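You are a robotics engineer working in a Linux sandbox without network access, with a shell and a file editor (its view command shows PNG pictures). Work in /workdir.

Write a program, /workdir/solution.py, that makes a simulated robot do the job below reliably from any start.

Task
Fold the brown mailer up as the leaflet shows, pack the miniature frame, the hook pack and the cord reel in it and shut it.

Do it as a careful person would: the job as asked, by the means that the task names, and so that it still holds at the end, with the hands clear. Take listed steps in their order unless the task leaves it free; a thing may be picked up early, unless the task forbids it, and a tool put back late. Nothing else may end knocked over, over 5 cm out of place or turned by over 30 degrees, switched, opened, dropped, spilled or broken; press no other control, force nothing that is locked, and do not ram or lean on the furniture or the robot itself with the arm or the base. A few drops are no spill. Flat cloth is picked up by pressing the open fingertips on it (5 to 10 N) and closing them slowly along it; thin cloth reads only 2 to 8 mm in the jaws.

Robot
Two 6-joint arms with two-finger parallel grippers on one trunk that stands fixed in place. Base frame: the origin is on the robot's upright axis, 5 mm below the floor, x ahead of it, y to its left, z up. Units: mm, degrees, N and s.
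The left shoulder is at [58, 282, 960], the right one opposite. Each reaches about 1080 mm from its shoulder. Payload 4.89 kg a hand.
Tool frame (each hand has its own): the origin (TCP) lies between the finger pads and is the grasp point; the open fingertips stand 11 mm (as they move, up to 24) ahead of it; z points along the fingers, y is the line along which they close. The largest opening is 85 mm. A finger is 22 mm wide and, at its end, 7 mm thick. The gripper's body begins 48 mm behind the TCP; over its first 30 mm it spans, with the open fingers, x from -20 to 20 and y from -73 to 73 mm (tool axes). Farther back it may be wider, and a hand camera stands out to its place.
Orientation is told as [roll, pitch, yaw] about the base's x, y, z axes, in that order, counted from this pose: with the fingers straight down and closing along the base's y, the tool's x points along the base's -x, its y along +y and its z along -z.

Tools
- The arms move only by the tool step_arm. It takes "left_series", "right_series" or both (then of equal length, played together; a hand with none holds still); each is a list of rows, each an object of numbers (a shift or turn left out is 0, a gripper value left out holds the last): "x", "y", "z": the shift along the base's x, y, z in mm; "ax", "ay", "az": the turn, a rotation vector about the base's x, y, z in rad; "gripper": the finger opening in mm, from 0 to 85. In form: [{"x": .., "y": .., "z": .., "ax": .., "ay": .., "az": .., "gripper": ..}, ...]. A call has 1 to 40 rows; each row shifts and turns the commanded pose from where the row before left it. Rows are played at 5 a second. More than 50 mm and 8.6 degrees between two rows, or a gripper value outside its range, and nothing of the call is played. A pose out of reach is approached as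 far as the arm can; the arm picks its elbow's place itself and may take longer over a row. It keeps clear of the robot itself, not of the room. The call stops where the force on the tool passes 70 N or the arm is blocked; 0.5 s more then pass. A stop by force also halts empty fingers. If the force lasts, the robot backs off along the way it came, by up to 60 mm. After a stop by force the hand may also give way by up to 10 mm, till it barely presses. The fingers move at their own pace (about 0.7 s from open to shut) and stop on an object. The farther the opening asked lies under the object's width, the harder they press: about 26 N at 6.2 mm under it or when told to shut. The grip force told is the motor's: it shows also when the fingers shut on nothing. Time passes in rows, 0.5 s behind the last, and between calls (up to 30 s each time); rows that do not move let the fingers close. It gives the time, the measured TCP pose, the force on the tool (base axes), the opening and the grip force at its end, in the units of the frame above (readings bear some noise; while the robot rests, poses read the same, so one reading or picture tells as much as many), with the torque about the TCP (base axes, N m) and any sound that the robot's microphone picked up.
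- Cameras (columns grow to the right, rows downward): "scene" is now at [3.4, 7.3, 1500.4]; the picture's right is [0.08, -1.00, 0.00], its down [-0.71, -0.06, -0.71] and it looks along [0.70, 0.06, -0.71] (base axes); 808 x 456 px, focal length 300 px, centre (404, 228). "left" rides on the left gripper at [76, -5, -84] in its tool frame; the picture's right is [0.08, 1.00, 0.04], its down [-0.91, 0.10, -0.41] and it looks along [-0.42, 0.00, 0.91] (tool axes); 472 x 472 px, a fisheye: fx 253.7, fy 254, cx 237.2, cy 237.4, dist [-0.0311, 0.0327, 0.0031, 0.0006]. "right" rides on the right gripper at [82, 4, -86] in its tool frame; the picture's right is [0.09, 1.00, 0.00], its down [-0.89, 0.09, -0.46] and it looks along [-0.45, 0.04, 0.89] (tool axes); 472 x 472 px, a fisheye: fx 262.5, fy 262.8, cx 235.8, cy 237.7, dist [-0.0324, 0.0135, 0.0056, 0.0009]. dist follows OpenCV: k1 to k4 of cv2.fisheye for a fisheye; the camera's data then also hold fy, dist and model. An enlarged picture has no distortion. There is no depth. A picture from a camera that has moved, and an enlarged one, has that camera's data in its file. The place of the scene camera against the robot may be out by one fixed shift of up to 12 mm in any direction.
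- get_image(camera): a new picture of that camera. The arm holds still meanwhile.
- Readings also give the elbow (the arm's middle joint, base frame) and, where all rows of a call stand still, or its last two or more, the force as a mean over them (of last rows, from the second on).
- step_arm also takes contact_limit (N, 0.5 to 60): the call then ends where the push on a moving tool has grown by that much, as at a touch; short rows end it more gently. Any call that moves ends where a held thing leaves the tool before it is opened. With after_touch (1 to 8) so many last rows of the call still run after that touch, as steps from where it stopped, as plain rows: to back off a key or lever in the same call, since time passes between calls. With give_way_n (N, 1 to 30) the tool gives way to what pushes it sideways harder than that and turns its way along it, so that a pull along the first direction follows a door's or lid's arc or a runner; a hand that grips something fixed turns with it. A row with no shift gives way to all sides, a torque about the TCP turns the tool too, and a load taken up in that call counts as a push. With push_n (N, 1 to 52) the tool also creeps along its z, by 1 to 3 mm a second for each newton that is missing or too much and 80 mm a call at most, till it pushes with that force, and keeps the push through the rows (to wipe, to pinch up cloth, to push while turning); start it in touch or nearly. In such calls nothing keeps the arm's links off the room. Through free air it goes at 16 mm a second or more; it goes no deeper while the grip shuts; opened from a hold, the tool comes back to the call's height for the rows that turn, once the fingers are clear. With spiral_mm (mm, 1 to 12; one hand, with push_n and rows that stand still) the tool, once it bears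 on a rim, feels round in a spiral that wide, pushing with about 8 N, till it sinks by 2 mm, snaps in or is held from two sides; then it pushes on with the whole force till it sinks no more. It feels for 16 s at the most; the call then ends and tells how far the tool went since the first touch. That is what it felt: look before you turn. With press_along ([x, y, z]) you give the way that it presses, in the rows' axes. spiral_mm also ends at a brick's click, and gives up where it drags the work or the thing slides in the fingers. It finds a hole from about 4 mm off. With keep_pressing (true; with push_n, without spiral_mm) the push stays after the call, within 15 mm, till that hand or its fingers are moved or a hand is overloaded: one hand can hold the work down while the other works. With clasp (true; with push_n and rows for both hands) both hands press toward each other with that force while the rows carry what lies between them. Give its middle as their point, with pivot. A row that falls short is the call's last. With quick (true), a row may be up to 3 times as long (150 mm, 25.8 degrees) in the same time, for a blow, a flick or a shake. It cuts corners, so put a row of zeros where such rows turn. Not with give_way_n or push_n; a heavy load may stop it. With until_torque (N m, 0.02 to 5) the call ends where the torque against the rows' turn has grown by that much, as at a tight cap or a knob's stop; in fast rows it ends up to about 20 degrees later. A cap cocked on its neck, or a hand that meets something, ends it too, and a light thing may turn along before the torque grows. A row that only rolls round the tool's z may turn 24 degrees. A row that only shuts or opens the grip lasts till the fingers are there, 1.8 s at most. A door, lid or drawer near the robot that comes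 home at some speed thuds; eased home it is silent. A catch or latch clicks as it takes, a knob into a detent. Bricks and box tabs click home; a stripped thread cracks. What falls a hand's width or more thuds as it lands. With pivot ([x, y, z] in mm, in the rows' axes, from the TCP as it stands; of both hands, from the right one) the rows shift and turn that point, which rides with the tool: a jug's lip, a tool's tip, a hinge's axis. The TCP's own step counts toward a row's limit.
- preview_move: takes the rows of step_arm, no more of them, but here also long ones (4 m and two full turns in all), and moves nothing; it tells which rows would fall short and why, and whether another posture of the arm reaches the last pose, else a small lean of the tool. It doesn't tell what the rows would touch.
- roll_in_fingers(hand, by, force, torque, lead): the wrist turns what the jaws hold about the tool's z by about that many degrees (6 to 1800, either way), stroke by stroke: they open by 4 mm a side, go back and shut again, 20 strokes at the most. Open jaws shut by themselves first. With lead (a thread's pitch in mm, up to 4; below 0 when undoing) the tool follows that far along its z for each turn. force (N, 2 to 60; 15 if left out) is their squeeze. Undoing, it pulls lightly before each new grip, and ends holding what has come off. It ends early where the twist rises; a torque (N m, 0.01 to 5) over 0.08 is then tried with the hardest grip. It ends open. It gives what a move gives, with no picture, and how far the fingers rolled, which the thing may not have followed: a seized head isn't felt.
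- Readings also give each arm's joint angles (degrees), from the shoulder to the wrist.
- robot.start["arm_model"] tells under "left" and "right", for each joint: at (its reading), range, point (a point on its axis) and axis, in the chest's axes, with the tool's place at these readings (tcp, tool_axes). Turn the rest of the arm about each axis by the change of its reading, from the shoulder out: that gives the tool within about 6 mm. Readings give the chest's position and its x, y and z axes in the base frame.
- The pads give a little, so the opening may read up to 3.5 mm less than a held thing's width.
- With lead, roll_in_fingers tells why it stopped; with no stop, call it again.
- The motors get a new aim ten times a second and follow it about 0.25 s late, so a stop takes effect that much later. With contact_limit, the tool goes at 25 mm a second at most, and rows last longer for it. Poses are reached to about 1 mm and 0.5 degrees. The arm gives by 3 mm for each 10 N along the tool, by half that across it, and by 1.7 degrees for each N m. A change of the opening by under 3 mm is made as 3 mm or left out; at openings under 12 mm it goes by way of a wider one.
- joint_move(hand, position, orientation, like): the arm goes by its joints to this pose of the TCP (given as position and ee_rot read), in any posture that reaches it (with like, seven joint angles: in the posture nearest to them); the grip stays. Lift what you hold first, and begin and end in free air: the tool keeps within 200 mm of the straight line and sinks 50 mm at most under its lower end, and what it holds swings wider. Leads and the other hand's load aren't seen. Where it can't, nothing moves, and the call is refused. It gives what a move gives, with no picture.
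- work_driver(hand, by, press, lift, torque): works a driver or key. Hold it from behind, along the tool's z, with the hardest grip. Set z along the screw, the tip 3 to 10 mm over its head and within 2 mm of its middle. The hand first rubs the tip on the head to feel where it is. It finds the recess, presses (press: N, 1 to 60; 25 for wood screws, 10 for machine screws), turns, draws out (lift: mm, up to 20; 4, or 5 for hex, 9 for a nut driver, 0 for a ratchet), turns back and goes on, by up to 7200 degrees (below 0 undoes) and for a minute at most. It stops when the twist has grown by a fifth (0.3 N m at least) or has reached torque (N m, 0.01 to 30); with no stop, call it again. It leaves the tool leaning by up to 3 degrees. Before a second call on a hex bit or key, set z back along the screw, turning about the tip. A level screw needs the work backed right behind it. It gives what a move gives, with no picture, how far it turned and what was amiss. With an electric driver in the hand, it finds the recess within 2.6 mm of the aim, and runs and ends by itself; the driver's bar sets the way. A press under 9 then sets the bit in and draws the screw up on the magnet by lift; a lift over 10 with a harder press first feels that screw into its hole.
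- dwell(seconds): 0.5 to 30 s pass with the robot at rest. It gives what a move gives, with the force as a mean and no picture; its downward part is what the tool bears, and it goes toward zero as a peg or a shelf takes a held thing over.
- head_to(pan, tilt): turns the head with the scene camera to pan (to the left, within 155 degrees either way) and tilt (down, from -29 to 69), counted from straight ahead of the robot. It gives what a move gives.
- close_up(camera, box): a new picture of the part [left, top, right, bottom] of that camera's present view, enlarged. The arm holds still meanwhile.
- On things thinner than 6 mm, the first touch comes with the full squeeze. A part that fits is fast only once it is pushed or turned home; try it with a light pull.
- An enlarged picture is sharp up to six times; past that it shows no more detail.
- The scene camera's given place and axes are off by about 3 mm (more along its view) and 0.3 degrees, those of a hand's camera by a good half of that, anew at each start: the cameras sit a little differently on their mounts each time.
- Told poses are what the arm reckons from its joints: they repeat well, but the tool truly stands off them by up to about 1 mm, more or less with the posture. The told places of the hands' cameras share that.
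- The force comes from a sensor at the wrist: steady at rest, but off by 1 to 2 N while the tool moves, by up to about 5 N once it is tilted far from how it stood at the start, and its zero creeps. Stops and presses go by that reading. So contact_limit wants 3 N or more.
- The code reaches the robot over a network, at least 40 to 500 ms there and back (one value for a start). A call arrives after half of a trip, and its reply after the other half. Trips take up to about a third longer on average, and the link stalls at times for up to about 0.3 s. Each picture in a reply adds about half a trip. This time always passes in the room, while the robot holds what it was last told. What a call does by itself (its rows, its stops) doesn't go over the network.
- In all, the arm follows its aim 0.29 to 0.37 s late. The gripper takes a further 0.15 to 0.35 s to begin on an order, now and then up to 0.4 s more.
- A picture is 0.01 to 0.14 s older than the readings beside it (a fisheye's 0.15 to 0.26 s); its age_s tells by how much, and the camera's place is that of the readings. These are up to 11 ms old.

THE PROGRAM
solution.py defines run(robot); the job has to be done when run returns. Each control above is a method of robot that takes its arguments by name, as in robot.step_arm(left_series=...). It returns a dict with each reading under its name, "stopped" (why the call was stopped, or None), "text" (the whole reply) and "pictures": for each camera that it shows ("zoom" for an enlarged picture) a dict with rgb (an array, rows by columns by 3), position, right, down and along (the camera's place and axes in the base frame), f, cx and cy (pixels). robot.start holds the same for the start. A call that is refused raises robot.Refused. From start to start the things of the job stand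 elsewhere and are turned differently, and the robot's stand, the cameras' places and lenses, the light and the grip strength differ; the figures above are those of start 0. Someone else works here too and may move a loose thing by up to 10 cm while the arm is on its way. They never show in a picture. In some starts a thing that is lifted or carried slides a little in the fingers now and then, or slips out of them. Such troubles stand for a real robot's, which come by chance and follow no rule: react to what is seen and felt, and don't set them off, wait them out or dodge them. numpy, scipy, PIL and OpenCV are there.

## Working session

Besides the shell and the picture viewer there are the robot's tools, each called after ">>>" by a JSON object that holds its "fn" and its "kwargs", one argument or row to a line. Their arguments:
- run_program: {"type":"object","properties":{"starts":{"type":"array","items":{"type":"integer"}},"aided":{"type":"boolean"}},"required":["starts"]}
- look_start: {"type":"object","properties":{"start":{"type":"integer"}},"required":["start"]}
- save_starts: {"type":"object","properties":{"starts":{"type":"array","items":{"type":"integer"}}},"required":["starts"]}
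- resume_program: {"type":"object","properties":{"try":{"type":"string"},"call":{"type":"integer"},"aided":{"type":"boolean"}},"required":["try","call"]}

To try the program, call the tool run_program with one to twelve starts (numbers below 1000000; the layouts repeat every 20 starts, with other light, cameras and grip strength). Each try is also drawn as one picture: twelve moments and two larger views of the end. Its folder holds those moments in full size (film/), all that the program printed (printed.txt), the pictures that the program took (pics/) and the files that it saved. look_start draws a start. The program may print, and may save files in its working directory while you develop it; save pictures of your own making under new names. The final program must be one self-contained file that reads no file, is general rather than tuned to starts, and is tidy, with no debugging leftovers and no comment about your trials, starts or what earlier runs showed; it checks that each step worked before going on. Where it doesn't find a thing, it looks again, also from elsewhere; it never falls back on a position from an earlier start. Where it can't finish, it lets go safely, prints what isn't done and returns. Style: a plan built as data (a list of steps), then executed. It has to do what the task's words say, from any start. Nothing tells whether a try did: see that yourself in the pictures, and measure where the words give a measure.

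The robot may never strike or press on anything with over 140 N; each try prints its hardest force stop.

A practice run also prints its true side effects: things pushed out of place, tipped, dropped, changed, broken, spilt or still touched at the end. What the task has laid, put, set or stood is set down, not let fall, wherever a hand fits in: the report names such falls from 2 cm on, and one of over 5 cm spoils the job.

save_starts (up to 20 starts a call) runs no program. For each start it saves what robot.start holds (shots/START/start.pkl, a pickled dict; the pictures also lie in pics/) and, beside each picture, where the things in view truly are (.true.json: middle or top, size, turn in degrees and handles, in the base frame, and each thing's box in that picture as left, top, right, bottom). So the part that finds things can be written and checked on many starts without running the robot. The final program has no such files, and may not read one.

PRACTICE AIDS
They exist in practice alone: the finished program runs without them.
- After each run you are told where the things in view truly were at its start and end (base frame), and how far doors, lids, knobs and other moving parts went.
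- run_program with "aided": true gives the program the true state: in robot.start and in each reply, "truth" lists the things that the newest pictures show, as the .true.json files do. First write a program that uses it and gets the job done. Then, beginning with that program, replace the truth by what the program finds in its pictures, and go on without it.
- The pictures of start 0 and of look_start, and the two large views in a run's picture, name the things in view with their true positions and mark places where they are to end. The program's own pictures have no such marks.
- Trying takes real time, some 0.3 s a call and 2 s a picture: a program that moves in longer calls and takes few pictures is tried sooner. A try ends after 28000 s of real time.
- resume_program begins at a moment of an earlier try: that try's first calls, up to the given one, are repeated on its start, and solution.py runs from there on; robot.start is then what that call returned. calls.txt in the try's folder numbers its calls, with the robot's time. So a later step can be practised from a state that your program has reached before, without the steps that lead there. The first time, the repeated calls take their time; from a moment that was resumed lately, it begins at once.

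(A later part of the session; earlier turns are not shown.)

```bash
cd /workdir && wc -l src/*.py dev/*.py dev/*.sh
```

```text
    74 src/a_geometry.py
    77 src/b_rig.py
   372 src/c_sight.py
   397 src/d_folds.py
   154 src/e_reach.py
   115 src/f_plan.py
   383 src/g_job.py
    48 dev/arm.py
   290 dev/d_folds_old.py
     7 dev/e1.py
    13 dev/e_back2.py
    17 dev/e_front.py
    14 dev/e_full.py
     7 dev/e_shut.py
    13 dev/geom.py
    62 dev/kin.py
     5 dev/lib.py
    20 dev/m.py
    15 dev/orthos.py
    12 dev/ov.py
     9 dev/ov2.py
    15 dev/p2.py
    40 dev/place.py
    20 dev/t_arc.py
     6 dev/t_c12.py
    11 dev/t_col.py
    26 dev/t_conf.py
    12 dev/t_find.py
    12 dev/t_item.py
     9 dev/t_items.py
     7 dev/t_lay.py
    26 dev/t_loc.py
    10 dev/t_obs.py
    39 dev/t_plan.py
    13 dev/t_top.py
     8 dev/v.py
    96 dev/xlib.py
    10 dev/b.sh
     3 dev/l.sh
     1 dev/p.sh
  2468 total
```

```bash
cd /workdir && cat src/a_geometry.py src/b_rig.py
```

```text
import re
from collections import namedtuple
from itertools import product
from operator import itemgetter

import cv2
import numpy as np
from scipy.ndimage import distance_transform_edt
from scipy.optimize import least_squares
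from scipy.spatial import cKDTree
from scipy.spatial.transform import Rotation

HANDS = ("left", "right")
DOWN = np.diag([-1.0, 1.0, -1.0])
OPEN = 85.0

# A hand's pose: the point midway between the fingertips, the tool's axes and the opening.
Pose = namedtuple("Pose", "tip axes grip")


def vec(*values):
    return np.array(values, float)


def sin(degrees):
    return np.sin(np.radians(degrees))


def cos(degrees):
    return np.cos(np.radians(degrees))


def spin(axis, degrees):
    """The rotation about an axis, given as "x", "y", "z" or a unit vector."""
    if isinstance(axis, str):
        axis = np.eye(3)["xyz".index(axis)]
    return cv2.Rodrigues(np.radians(degrees) * np.asarray(axis, float))[0]


def tool_axes(camera, lean=0.0, toward=0.0):
    """Fingers down with the camera at one bearing, then the hand leant toward another."""
    return spin((-sin(toward), cos(toward), 0), lean) @ spin("z", camera - 180) @ DOWN


def finger_reach(grip):
    """How far the fingertips stand ahead of the TCP at an opening."""
    return np.sqrt(57.5 ** 2 - (grip / 2 - 5.5) ** 2) - 33.0


def tcp_of(pose):
    return pose.tip - pose.axes[:, 2] * finger_reach(pose.grip)


class Frame:
    """Axes at a place in the base frame; they may be mirrored, which mirrors a motion."""

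    def __init__(self, origin, axes):
        self.origin, self.axes = np.asarray(origin, float), axes

    def point(self, local):
        return self.origin + np.asarray(local, float) @ self.axes.T

    def local(self, point):
        return (np.asarray(point, float) - self.origin) @ self.axes

    def pose(self, tip, axes, grip=0.0):
        handed = np.diag([1.0, np.sign(np.linalg.det(self.axes)), 1.0])
        return Pose(self.point(tip), self.axes @ axes @ handed, float(grip))

    def moved(self, shift=(0, 0, 0), turn=0.0):
        return Frame(self.point(shift), self.axes @ spin("z", turn))

    def side(self, sign):
        return Frame(self.origin, self.axes @ np.diag([sign, 1.0, 1.0]))


class Trouble(Exception):
    """A step cannot go on as planned."""


class Displaced(Trouble):
    """The mailer lies elsewhere than the plan takes for granted."""


class Rig:
    """Moves the hands along lists of poses and keeps the newest readings."""

    def __init__(self, robot):
        self.robot = robot
        self.state, self.clicks = dict(robot.start), 0
        self.aim = {hand: self.pose(hand) for hand in HANDS}

    def call(self, control, **arguments):
        reply = getattr(self.robot, control)(**arguments)
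        self.state.update(reply)
        self.clicks += sum(line.count("click") for line in reply["text"].splitlines() if line.startswith("heard"))
        return reply

    def width(self, hand):
        return float(np.clip(self.state[hand + "_width"], 0, OPEN))

    def force(self, hand):
        return vec(*self.state[hand + "_contact_force"])

    def pose(self, hand, grip=None):
        """The measured pose, with the tip reckoned for the measured or a given opening."""
        grip = self.width(hand) if grip is None else grip
        axes = Rotation.from_euler("xyz", self.state[hand + "_ee_rot"], degrees=True).as_matrix() @ DOWN
        return Pose(self.state[hand + "_position"] + axes[:, 2] * finger_reach(grip), axes, grip)

    def rows(self, paths, step, turn):
        """The rows that lead the hands through their poses together, and which pose each row heads for."""
        series, heading = {hand: [] for hand in paths}, []
        at = {hand: self.aim[hand] for hand in paths}
        for index, poses in enumerate(zip(*paths.values())):
            goals = dict(zip(paths, poses))
            changes = {hand: np.r_[tcp_of(goal) - tcp_of(at[hand]),
                                   Rotation.from_matrix(goal.axes @ at[hand].axes.T).as_rotvec()]
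                       for hand, goal in goals.items()}
            count = 1 + int(max(max(np.linalg.norm(change[:3]) / step, np.degrees(np.linalg.norm(change[3:])) / turn)
                                for change in changes.values()))
            for hand, change in changes.items():
                row = dict(zip(("x", "y", "z", "ax", "ay", "az"), (change / count).tolist()))
                grip = {"gripper": goals[hand].grip} if goals[hand].grip != at[hand].grip else {}
                series[hand] += [{**row, **grip}] + [row] * (count - 1)
            heading += [index] * count
            at = goals
        return series, heading

    def move(self, paths, step=45.0, turn=8.0, settle=0, holding=False, **options):
        """Plays {hand: pose or poses}; returns why it was stopped, or None.

        Unless the hand is meant to be holding something, it goes on when card slides out from between its fingers.
        """
        paths = {hand: [path] if isinstance(path, Pose) else path for hand, path in paths.items()}
        paths = {hand: path + path[-1:] * settle for hand, path in paths.items()}
        series, heading = self.rows(paths, step, turn)
        for first in range(0, len(heading), 40):
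            reply = self.call("step_arm", **{hand + "_series": rows[first:first + 40] for hand, rows in series.items()}, **options)
            stopped = "out of reach" if "out of reach" in reply["text"] else reply["stopped"]
            if stopped:
                break
        row = re.search(r"in row (\d+)", stopped or "")
        reached = heading[:first + (int(row[1]) if row else 40)][-1]
        for hand, path in paths.items():
            self.aim[hand] = path[reached]
        for hand in HANDS if stopped else paths if "push_n" in options else ():
            self.aim[hand] = self.pose(hand, self.aim[hand].grip)
        if stopped and "left the tool" in stopped and not holding:
            return self.move({hand: path[reached:] for hand, path in paths.items()}, step, turn, **options)
        return stopped
```

```bash
cd /workdir && cat src/c_sight.py
```

```text
# The blank, in its own frame: x to its right, y toward the lid, z up from the table.
CARD = 3.0
HALF_X, HALF_Y = 88.2, 56.4
EAR_X, WING_X = 85.0, 77.0
WALL, LID, TUCK = 53.1, 109.5, 49.0
WALL_TOP, INNER = 6.8, 52.0

# A panel lies toward +y of its crease, which is its x axis; the crease has a place and a turn on the parent.
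Panel = namedtuple("Panel", "name parent place turn mirror outline")


def even(*half):
    return list(half) + [(-x, y) for x, y in reversed(half)]


def finely(outline, spacing=7.0):
    """An outline as points in the plane z = 0, about that far apart."""
    corners = np.c_[outline, np.zeros(len(outline))]
    return np.vstack([np.linspace(start, end, 1 + int(np.linalg.norm(end - start) / spacing), endpoint=False)
                      for start, end in zip(corners, np.roll(corners, -1, 0))])


def blank():
    wall = even((86.5, 0), (86.5, WALL))
    ear = [(-3, 0), (-3, 54), (-37, 54), (-51.5, 29), (-51.5, 0)]
    wing = [(-2.5, 0), (-4.5, 13), (-12.5, 23), (-25.5, 33), (-48.5, 45), (-88.5, 45), (-102.5, 0)]
    panels = [Panel("floor", None, (0, 0), 0, 1, even((HALF_X, -HALF_Y), (HALF_X, HALF_Y))),
              Panel("front", "floor", (0, -HALF_Y), 180, -1, wall),
              Panel("back", "floor", (0, HALF_Y), 0, 1, wall),
              Panel("lid", "back", (0, WALL), 0, 1, even((78.5, 0), (78.5, LID))),
              Panel("tuck", "lid", (0, LID), 0, 1, even((73, 0), (73, 30), (67, 43), (54, TUCK)))]
    for side, sign in (("left", -1), ("right", 1)):
        panels += [Panel(side + " front ear", "front", (sign * EAR_X, 0), -90 * sign, sign, ear),
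                   Panel(side + " back ear", "back", (sign * EAR_X, 0), -90 * sign, sign, ear),
                   Panel(side + " wing", "lid", (sign * WING_X, 0), -90 * sign, sign, wing),
                   Panel(side + " outer", "floor", (sign * HALF_X, 0), -90 * sign, sign, even((59, 0), (59, WALL))),
                   Panel(side + " top", side + " outer", (0, WALL), 0, 1, even((54, 0), (54, WALL_TOP))),
                   Panel(side + " inner", side + " top", (0, WALL_TOP), 0, 1, even((54, 0), (54, INNER + 1)))]
    return [panel._replace(outline=finely(panel.outline)) for panel in panels]


PANELS = blank()


def slab(frame, outline, heights):
    """The outline at several heights: together they cover the solid in a picture."""
    return [frame.point(outline + (0, 0, height)) for height in heights]


def standing(state):
    return Frame((state["x"], state["y"], state["z"]), spin("z", state["yaw"]))


def place_of(frame):
    return dict(x=frame.origin[0], y=frame.origin[1], yaw=np.degrees(np.arctan2(frame.axes[1, 0], frame.axes[0, 0])))


def mailer_shape(state):
    """The mailer's faces for a state: its place, and the angles of the creases that are bent."""
    frames, faces = {None: standing(state).moved((0, 0, CARD / 2))}, []
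    for panel in PANELS:
        crease = frames[panel.parent].moved((*panel.place, 0), panel.turn).side(panel.mirror)
        frames[panel.name] = Frame(crease.origin, crease.axes @ spin("x", state.get(panel.name, 0)))
        faces += slab(frames[panel.name], panel.outline, (-CARD / 2, CARD / 2))
    return faces


def climb(score, state, steps, halvings):
    """Changes the named values by their steps, then by ever smaller ones, as long as the score rises."""
    best = score(state)
    for scale in 0.5 ** np.arange(halvings + 1):
        for _ in range(12):
            before = best
            for name, step in steps.items():
                for change in (step * scale, -step * scale):
                    trial = {**state, name: state.get(name, 0) + change}
                    value = score(trial)
                    if value > best:
                        state, best = trial, value
                        break
            if best == before:
                break
    return state


def tint_of(rgb):
    """Log ratios red to green and green to blue: they stay the same in light and shade."""
    logs = np.log(cv2.GaussianBlur(rgb.astype(np.float32), (0, 0), 1.0) + 2)
    return logs[..., :2] - logs[..., 1:]


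def table_tint(rgb):
    """The tint of the green table top, against which a camera's other colours are judged."""
    tint = cv2.blur(tint_of(rgb), (7, 7))[rgb.max(2) > 60]
    tint = tint[(tint[:, 1] < 0.35) & (tint[:, 1] > -0.15) & (tint[:, 0] < 0.06)]
    greenness = tint[:, 1] - tint[:, 0]
    typical = np.median(tint[greenness > np.percentile(greenness, 96)], 0)
    for _ in range(5):
        typical = np.median(tint[np.linalg.norm(tint - typical, axis=1) < 0.07], 0)
    return typical


def ramp(values, zero, one):
    return np.clip((values - zero) / (one - zero), 0, 1)


def sample(layer, pixels):
    return cv2.remap(layer.astype(np.float32), pixels.astype(np.float32), None, cv2.INTER_LINEAR)


class View:
    """A picture with its camera, and how much each pixel looks like card or like the table."""

    def __init__(self, picture, green, error=(0,) * 6):
        self.picture, self.rgb = picture, np.asarray(picture["rgb"])
        self.correct(error)
        self.red, self.yellow = np.moveaxis(tint_of(self.rgb) - green, 2, 0)
        self.bright = cv2.GaussianBlur(self.rgb.max(2).astype(np.float32), (0, 0), 1.0)
        self.lit = ramp(self.bright, 18, 36)
        self.card = self.lit * ramp(self.red + self.yellow, 0.2, 0.32) * ramp(self.yellow, 0.65, 0.5) * ramp(self.yellow, 0, 0.06)
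        self.table = (self.lit * ramp(self.red - self.yellow / 2, 0.12, 0.07) * ramp(abs(self.yellow), 0.2, 0.12)
                      * ramp(self.red, -0.25, -0.15) * (1 - self.card))
        self.blue = self.lit * ramp(self.yellow, -0.2, -0.36)

    def correct(self, error):
        """Shifts the camera along its own axes (mm) and turns it about them (degrees)."""
        told = np.column_stack([self.picture[name] for name in ("right", "down", "along")])
        self.position = self.picture["position"] + told @ error[:3]
        self.axes = told @ cv2.Rodrigues(np.radians(vec(*error[3:])))[0]

    def pixels(self, points):
        picture = self.picture
        x, y, z = ((points - self.position) @ self.axes).T
        if picture.get("model") == "fisheye":
            radius = np.maximum(np.hypot(x, y), 1e-6)
            angle = np.minimum(np.arctan2(radius, z), 1.6)
            scale = angle * np.polyval([*picture["dist"][::-1], 1], angle ** 2) / radius
        else:
            scale = 1 / np.maximum(z, 1)
        return np.c_[picture["f"] * x * scale + picture["cx"], picture.get("fy", picture["f"]) * y * scale + picture["cy"]]

    def pixel_size(self, points):
        return np.linalg.norm(points - self.position, axis=-1) / self.picture["f"]

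    def cover(self, faces):
        """The mask of the pixels that these faces cover."""
        mask = np.zeros(self.rgb.shape[:2], np.uint8)
        corners = np.round(self.pixels(np.vstack(faces)) * 16).astype(np.int32)
        for face in np.split(corners, np.cumsum([len(face) for face in faces])[:-1]):
            cv2.fillPoly(mask, [face], 1, shift=4)
        return mask

    def from_above(self, layer, grid):
        """A layer of the picture at a grid of points in the room."""
        return sample(layer, self.pixels(grid.reshape(-1, 3)).reshape(*grid.shape[:2], 2))

    def edges(self, faces, inside, outside, reach):
        """The faces' points that lie on their outline, its normals there, and where the picture shows the edge."""
        points = np.vstack(faces)
        at = self.pixels(points)
        along = self.pixels(points + np.vstack([np.roll(face, -1, 0) - np.roll(face, 1, 0) for face in faces]) / 50) - at
        normal = along[:, ::-1] * (1, -1) / np.linalg.norm(along, axis=1, keepdims=True).clip(1e-9)
        covered = sample(self.cover(faces), at[:, None] + vec(-5, -1.7, 1.7, 5)[:, None] * normal[:, None])
        outward = covered @ (1, 1, -1, -1)
        normal *= np.sign(outward)[:, None]
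        offsets = np.arange(-reach - 3, reach + 4)
        lines = at[:, None] + offsets[:, None] * normal[:, None]
        colours = sample(self.rgb, lines)
        likeness = sample(inside, lines)[:, :-6] * sample(outside, lines)[:, 6:]
        best = (likeness * np.linalg.norm(colours[:, 4:-2] - colours[:, 2:-4], axis=2)).argmax(1)
        across = colours[np.arange(len(at))[:, None], best[:, None] + np.arange(7)]
        contrast = across[:, 0] - across[:, 6]
        shares = ((across - across[:, 6:]) * contrast[:, None]).sum(2) / (contrast ** 2).sum(1, keepdims=True).clip(1)
        found = at + (offsets[best] + shares.clip(0, 1).sum(1) - 0.5)[:, None] * normal
        seen = np.flatnonzero((abs(outward) > 1.7) & (likeness[np.arange(len(at)), best] > 0.4))
        return seen, normal[seen], found[seen]


def grid_on(frame, xs, ys):
    x, y = np.meshgrid(xs, ys)
    return frame.point(np.stack([x, y, 0 * x], -1))


def fit_mailer(views, state, steps, halvings, guesses=()):
    """The state whose outline holds the most card and the least table, and the share of card within it."""
    layers = [(view.card - view.table - 0.25 * view.lit * (1 - view.card - view.table)).astype(np.float32) for view in views]

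    def score(trial):
        faces = mailer_shape(trial)
        return sum(float((layer * view.cover(faces)).sum()) for view, layer in zip(views, layers))
    state = climb(score, max(({**state, **guess} for guess in ({}, *guesses)), key=score), steps, halvings)
    masks = [view.cover(mailer_shape(state)) for view in views]
    card = sum((view.card * mask).sum() for view, mask in zip(views, masks))
    table = sum((view.table * mask).sum() for view, mask in zip(views, masks))
    return state, card / max(card + table, 0.25 * sum(mask.sum() for mask in masks), 1)


def evidence(views, state, other):
    """From -1 to 1, how much the pictures speak for one state where its outline differs from the other's."""
    differences = [view.cover(mailer_shape(state)).astype(int) - view.cover(mailer_shape(other)) for view in views]
    favour = sum(((view.card - view.table) * difference).sum() for view, difference in zip(views, differences))
    return favour / max(sum(abs(difference).sum() for difference in differences), 1500)


def fit_edges(views, layers, shape, state, spreads):
    """Changes the named values, each by about its spread at most, till the shape's outline lies on the edges seen."""
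    def changed(changes):
        return {**state, **{name: state.get(name, 0) + change * spread for (name, spread), change in zip(spreads.items(), changes)}}

    def misfit(changes):
        points = np.vstack(shape(changed(changes)))
        gaps = np.concatenate([((view.pixels(points[seen]) - found) * normal).sum(1) * view.pixel_size(points[seen])
                               for view, (seen, normal, found) in zip(views, marks)])
        return np.r_[gaps / np.sqrt(1 + (gaps / leeway) ** 2) / 2.5, changes]
    changes = np.zeros(len(spreads))
    for reach, leeway in ((10, 6.0), (6, 3.0), (4, 2.0)):
        faces = shape(changed(changes))
        marks = [view.edges(faces, *layers(view), reach) for view in views]
        changes = least_squares(misfit, changes, max_nfev=8).x
    shape(changed(changes))
    return changed(changes)


def card_layers(view):
    return view.card, np.maximum(view.table, ramp(view.bright, 50, 65) * ramp(view.yellow, -0.03, -0.1))


def fit_cameras(views, state):
    """The blank's state, and how each camera sits off its told place, from {camera: views} of it."""
    def errors(trial):
        return {camera: [trial.get((camera, index), 0) for index in range(6)] for camera in views}

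    def shape(trial):
        for camera, error in errors(trial).items():
            for view in views[camera]:
                view.correct(error)
        return mailer_shape(trial)
    spreads = {(camera, index): spread for camera in views
               for index, spread in enumerate([1.8] * 3 + [0.2] * 3 if camera in HANDS else [8] * 3 + [0.3] * 3)}
    fitted = fit_edges(sum(views.values(), []), card_layers, shape, state, {"x": 10, "y": 10, "yaw": 3, **spreads})
    return {name: fitted[name] for name in state}, errors(fitted)


def find_blank(view, height):
    """Searches the room in front of the robot for the flat blank."""
    cell, half = 6.0, 50
    grid = grid_on(Frame((0, 0, height), np.eye(3)), np.arange(-50, 1300, cell), np.arange(-850, 850, cell))
    layer = view.from_above(2 * view.card - view.lit, grid)
    matches = []
    for yaw in range(-180, 180, 5):
        shape = np.zeros((2 * half + 1, 2 * half + 1), np.float32)
        for face in mailer_shape(dict(x=half * cell, y=half * cell, z=0, yaw=yaw)):
            cv2.fillPoly(shape, [np.round(face[:, :2] / cell).astype(np.int32)], 1)
        pattern = 2 * shape - cv2.dilate(shape, np.ones((13, 13)))
        _, value, _, (column, row) = cv2.minMaxLoc(cv2.matchTemplate(layer, pattern, cv2.TM_CCORR))
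        matches.append((value, *grid[row + half, column + half], yaw))
    state = dict(zip(("x", "y", "z", "yaw"), max(matches)[1:]))
    return fit_mailer([view], state, dict(x=8, y=8, yaw=3), 3)


def find_corner(view, mailer):
    """The frame at the table's corner nearest the mailer's front left: x along the front edge, y into the top."""
    cell, half = 2.0, 250
    marks = cell * np.arange(half, -half - 1, -1)
    bare = 1 - cv2.dilate(view.cover(mailer_shape(mailer)), np.ones((5, 5)))
    layers = view.from_above(np.dstack([bare * view.table, bare * (1 - view.table)]), grid_on(standing(mailer), marks, marks))
    corners = []
    for turn in np.arange(-45, 45, 0.5):
        turned = cv2.warpAffine(layers, cv2.getRotationMatrix2D((half, half), turn, 1), layers.shape[:2])
        edges = sum((np.roll(turned[..., 0], 2, axis) * np.roll(turned[..., 1], -2, axis)).cumsum(1 - axis) for axis in (0, 1))
        _, value, _, (column, row) = cv2.minMaxLoc(edges[half:, half:])
        corners.append((value, turn, -cell * column, -cell * row))
    _, turn, x, y = max(corners)
    return standing(mailer).moved(turn=turn).moved((x, y, 0))


def sheet(*corners):
    """A four-sided face in space, as points along its edges."""
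    corners = vec(*corners)
    return np.linspace(corners, np.roll(corners, -1, 0), 40, endpoint=False, axis=1).reshape(-1, 3)


def table_top(view, corner):
    return view.cover([corner.point(sheet((6, 6, 0), (1100, 6, 0), (1100, 590, 0), (6, 590, 0)))])


def leaflet_shape(state):
    """The leaflet's wedge, from the middle of its foot."""
    return [standing(state).point(sheet((-210, 0, 0), (210, 0, 0), (210, deep, high), (-210, deep, high)))
            for deep, high in ((135, 265), (190, 265), (190, 170), (190, 80), (190, 0))]


def case_shape(state):
    """The white box frame that stands by, and the bars of its open glass door."""
    body = [sheet((-118, -134, high), (118, -134, high), (118, 134, high), (-118, 134, high)) for high in (0, 18, 36, 54)]
    bars = [sheet((x, y, 54), (x + 22, y, 54), (x + 22, y + 69, 312), (x, y + 69, 312)) for x in (-118, 96) for y in (134, 148)]
    return [standing(state).point(face * state["size"]) for face in body + bars]


def find_obstacles(view, corner):
    """The faces of the leaflet, the wall behind it and the box frame."""
    layer = table_top(view, corner) * (1 - 2 * view.table - 1.5 * view.card)

    def fit(shape, guesses, steps):
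        def score(trial):
            return (layer * view.cover(shape(trial))).sum() if abs(trial["size"] - 1) < 0.09 else -np.inf
        return max((climb(score, {**place_of(guess), "z": corner.origin[2], "size": 1}, steps, 2) for guess in guesses), key=score)
    leaflet = fit(leaflet_shape, [corner.moved((250, 450, 0))], dict(x=20, y=20))
    grid = grid_on(corner, np.arange(150, 1000, 10.0), np.arange(20, 420, 10.0))
    lining = cv2.blur(view.from_above(view.blue, grid), (17, 17), borderType=cv2.BORDER_CONSTANT)
    middle = Frame(grid.reshape(-1, 3)[lining.argmax()], corner.axes)
    case = fit(case_shape, [middle.moved(turn=turn) for turn in range(-60, 61, 30)], dict(x=16, y=16, yaw=8, size=0.04))
    door = standing(case).point(sheet((-118, 141, 54), (118, 141, 54), (118, 210, 312), (-118, 210, 312)) * case["size"])
    wall = standing(leaflet).point(sheet((-600, 190, 0), (800, 190, 0), (800, 190, 700), (-600, 190, 700)))
    return leaflet_shape(leaflet) + case_shape(case) + [door, wall]


# The things to pack: rough length, width and height, and whether they are round.
Kind = namedtuple("Kind", "length width height round")
ITEMS = {"miniature frame": Kind(74, 54, 17, False), "hook pack": Kind(48, 34, 17, False), "cord reel": Kind(40, 40, 18, True)}


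def item_outline(name, state, margin=0.0):
    if ITEMS[name].round:
        return (state["width"] / 2 + margin) * np.array([(cos(angle), sin(angle), 0) for angle in range(0, 360, 8)])
    return finely(even((1, -1), (1, 1)), 0.13) * (state["length"] / 2 + margin, state["width"] / 2 + margin, 0)


def item_shape(name, state, margin=0.0):
    return slab(standing(state), item_outline(name, state, margin), np.linspace(0, ITEMS[name].height, 5))


def spot_item(view, name, grid, coloured):
    """The place in a grid that looks most like the item's top with table round it, and how much it does."""
    kind, cell, half = ITEMS[name], np.linalg.norm(grid[0, 1] - grid[0, 0]), 24
    yellow, blue = view.lit * ramp(view.yellow, 0.45, 0.7), view.blue
    other = view.lit * np.clip(1 - view.table - view.card - yellow, 0, 1)
    rim, middle = {"miniature frame": (other - blue, 1 - view.card - yellow), "hook pack": (yellow, yellow),
                   "cord reel": (1.5 * blue, other - blue / 2)}[name]
    layers = (middle, rim, view.table + view.card / 2) if coloured else (1 - view.table, view.lit - view.table, view.table)
    layers = [view.from_above(layer, grid + (0, 0, kind.height)) for layer in layers]
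    matches = []
    for yaw in [0] if kind.round else range(0, 180, 10):
        masks = np.zeros((4, 2 * half + 1, 2 * half + 1), np.float32)
        for mask, margin in zip(masks, (-7, -1, 5, 14)):
            outline = item_outline(name, kind._asdict(), margin) @ spin("z", yaw)[:2].T
            cv2.fillPoly(mask, [np.round(16 * (outline / cell + half)).astype(np.int32)], 1, shift=4)
        zones = masks[0], masks[1] - masks[0], masks[3] - masks[2]
        shares = [cv2.matchTemplate(layer, zone / zone.sum(), cv2.TM_CCORR).clip(0, 1) for layer, zone in zip(layers, zones)]
        _, value, _, (column, row) = cv2.minMaxLoc(shares[0] * shares[1] ** 2 * shares[2] ** (1 if coloured else 6))
        matches.append((value, *grid[row + half, column + half], yaw))
    value, *place = max(matches)
    return dict(zip(("x", "y", "z", "yaw"), place), length=kind.length, width=kind.width), value


def fit_item(view, name, spotted, mailer, corner):
    """The place, turn and size whose outline holds the most that is neither the table nor the mailer."""
    near_mailer = cv2.dilate(view.cover(mailer_shape(mailer)), np.ones((15, 15)))
    layer = table_top(view, corner) * (view.lit - 2 * view.table - 2 * view.card * near_mailer).astype(np.float32)
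    kind = ITEMS[name]

    def score(trial):
        stretch = max(abs(trial["length"] / kind.length - 1), abs(trial["width"] / kind.width - 1))
        if stretch > 0.14 or np.hypot(trial["x"] - spotted["x"], trial["y"] - spotted["y"]) > 18:
            return -np.inf
        return float((layer * view.cover(item_shape(name, trial, 1))).sum())
    if kind.round:
        return climb(score, spotted, dict(x=3, y=3, width=2), 3)
    state = max((climb(score, {**spotted, "yaw": spotted["yaw"] + turn}, dict(x=3, y=3, yaw=10), 2) for turn in (0, 45, 90, 135)), key=score)
    return climb(score, state, dict(x=2, y=2, yaw=4, length=2, width=2), 3)
```

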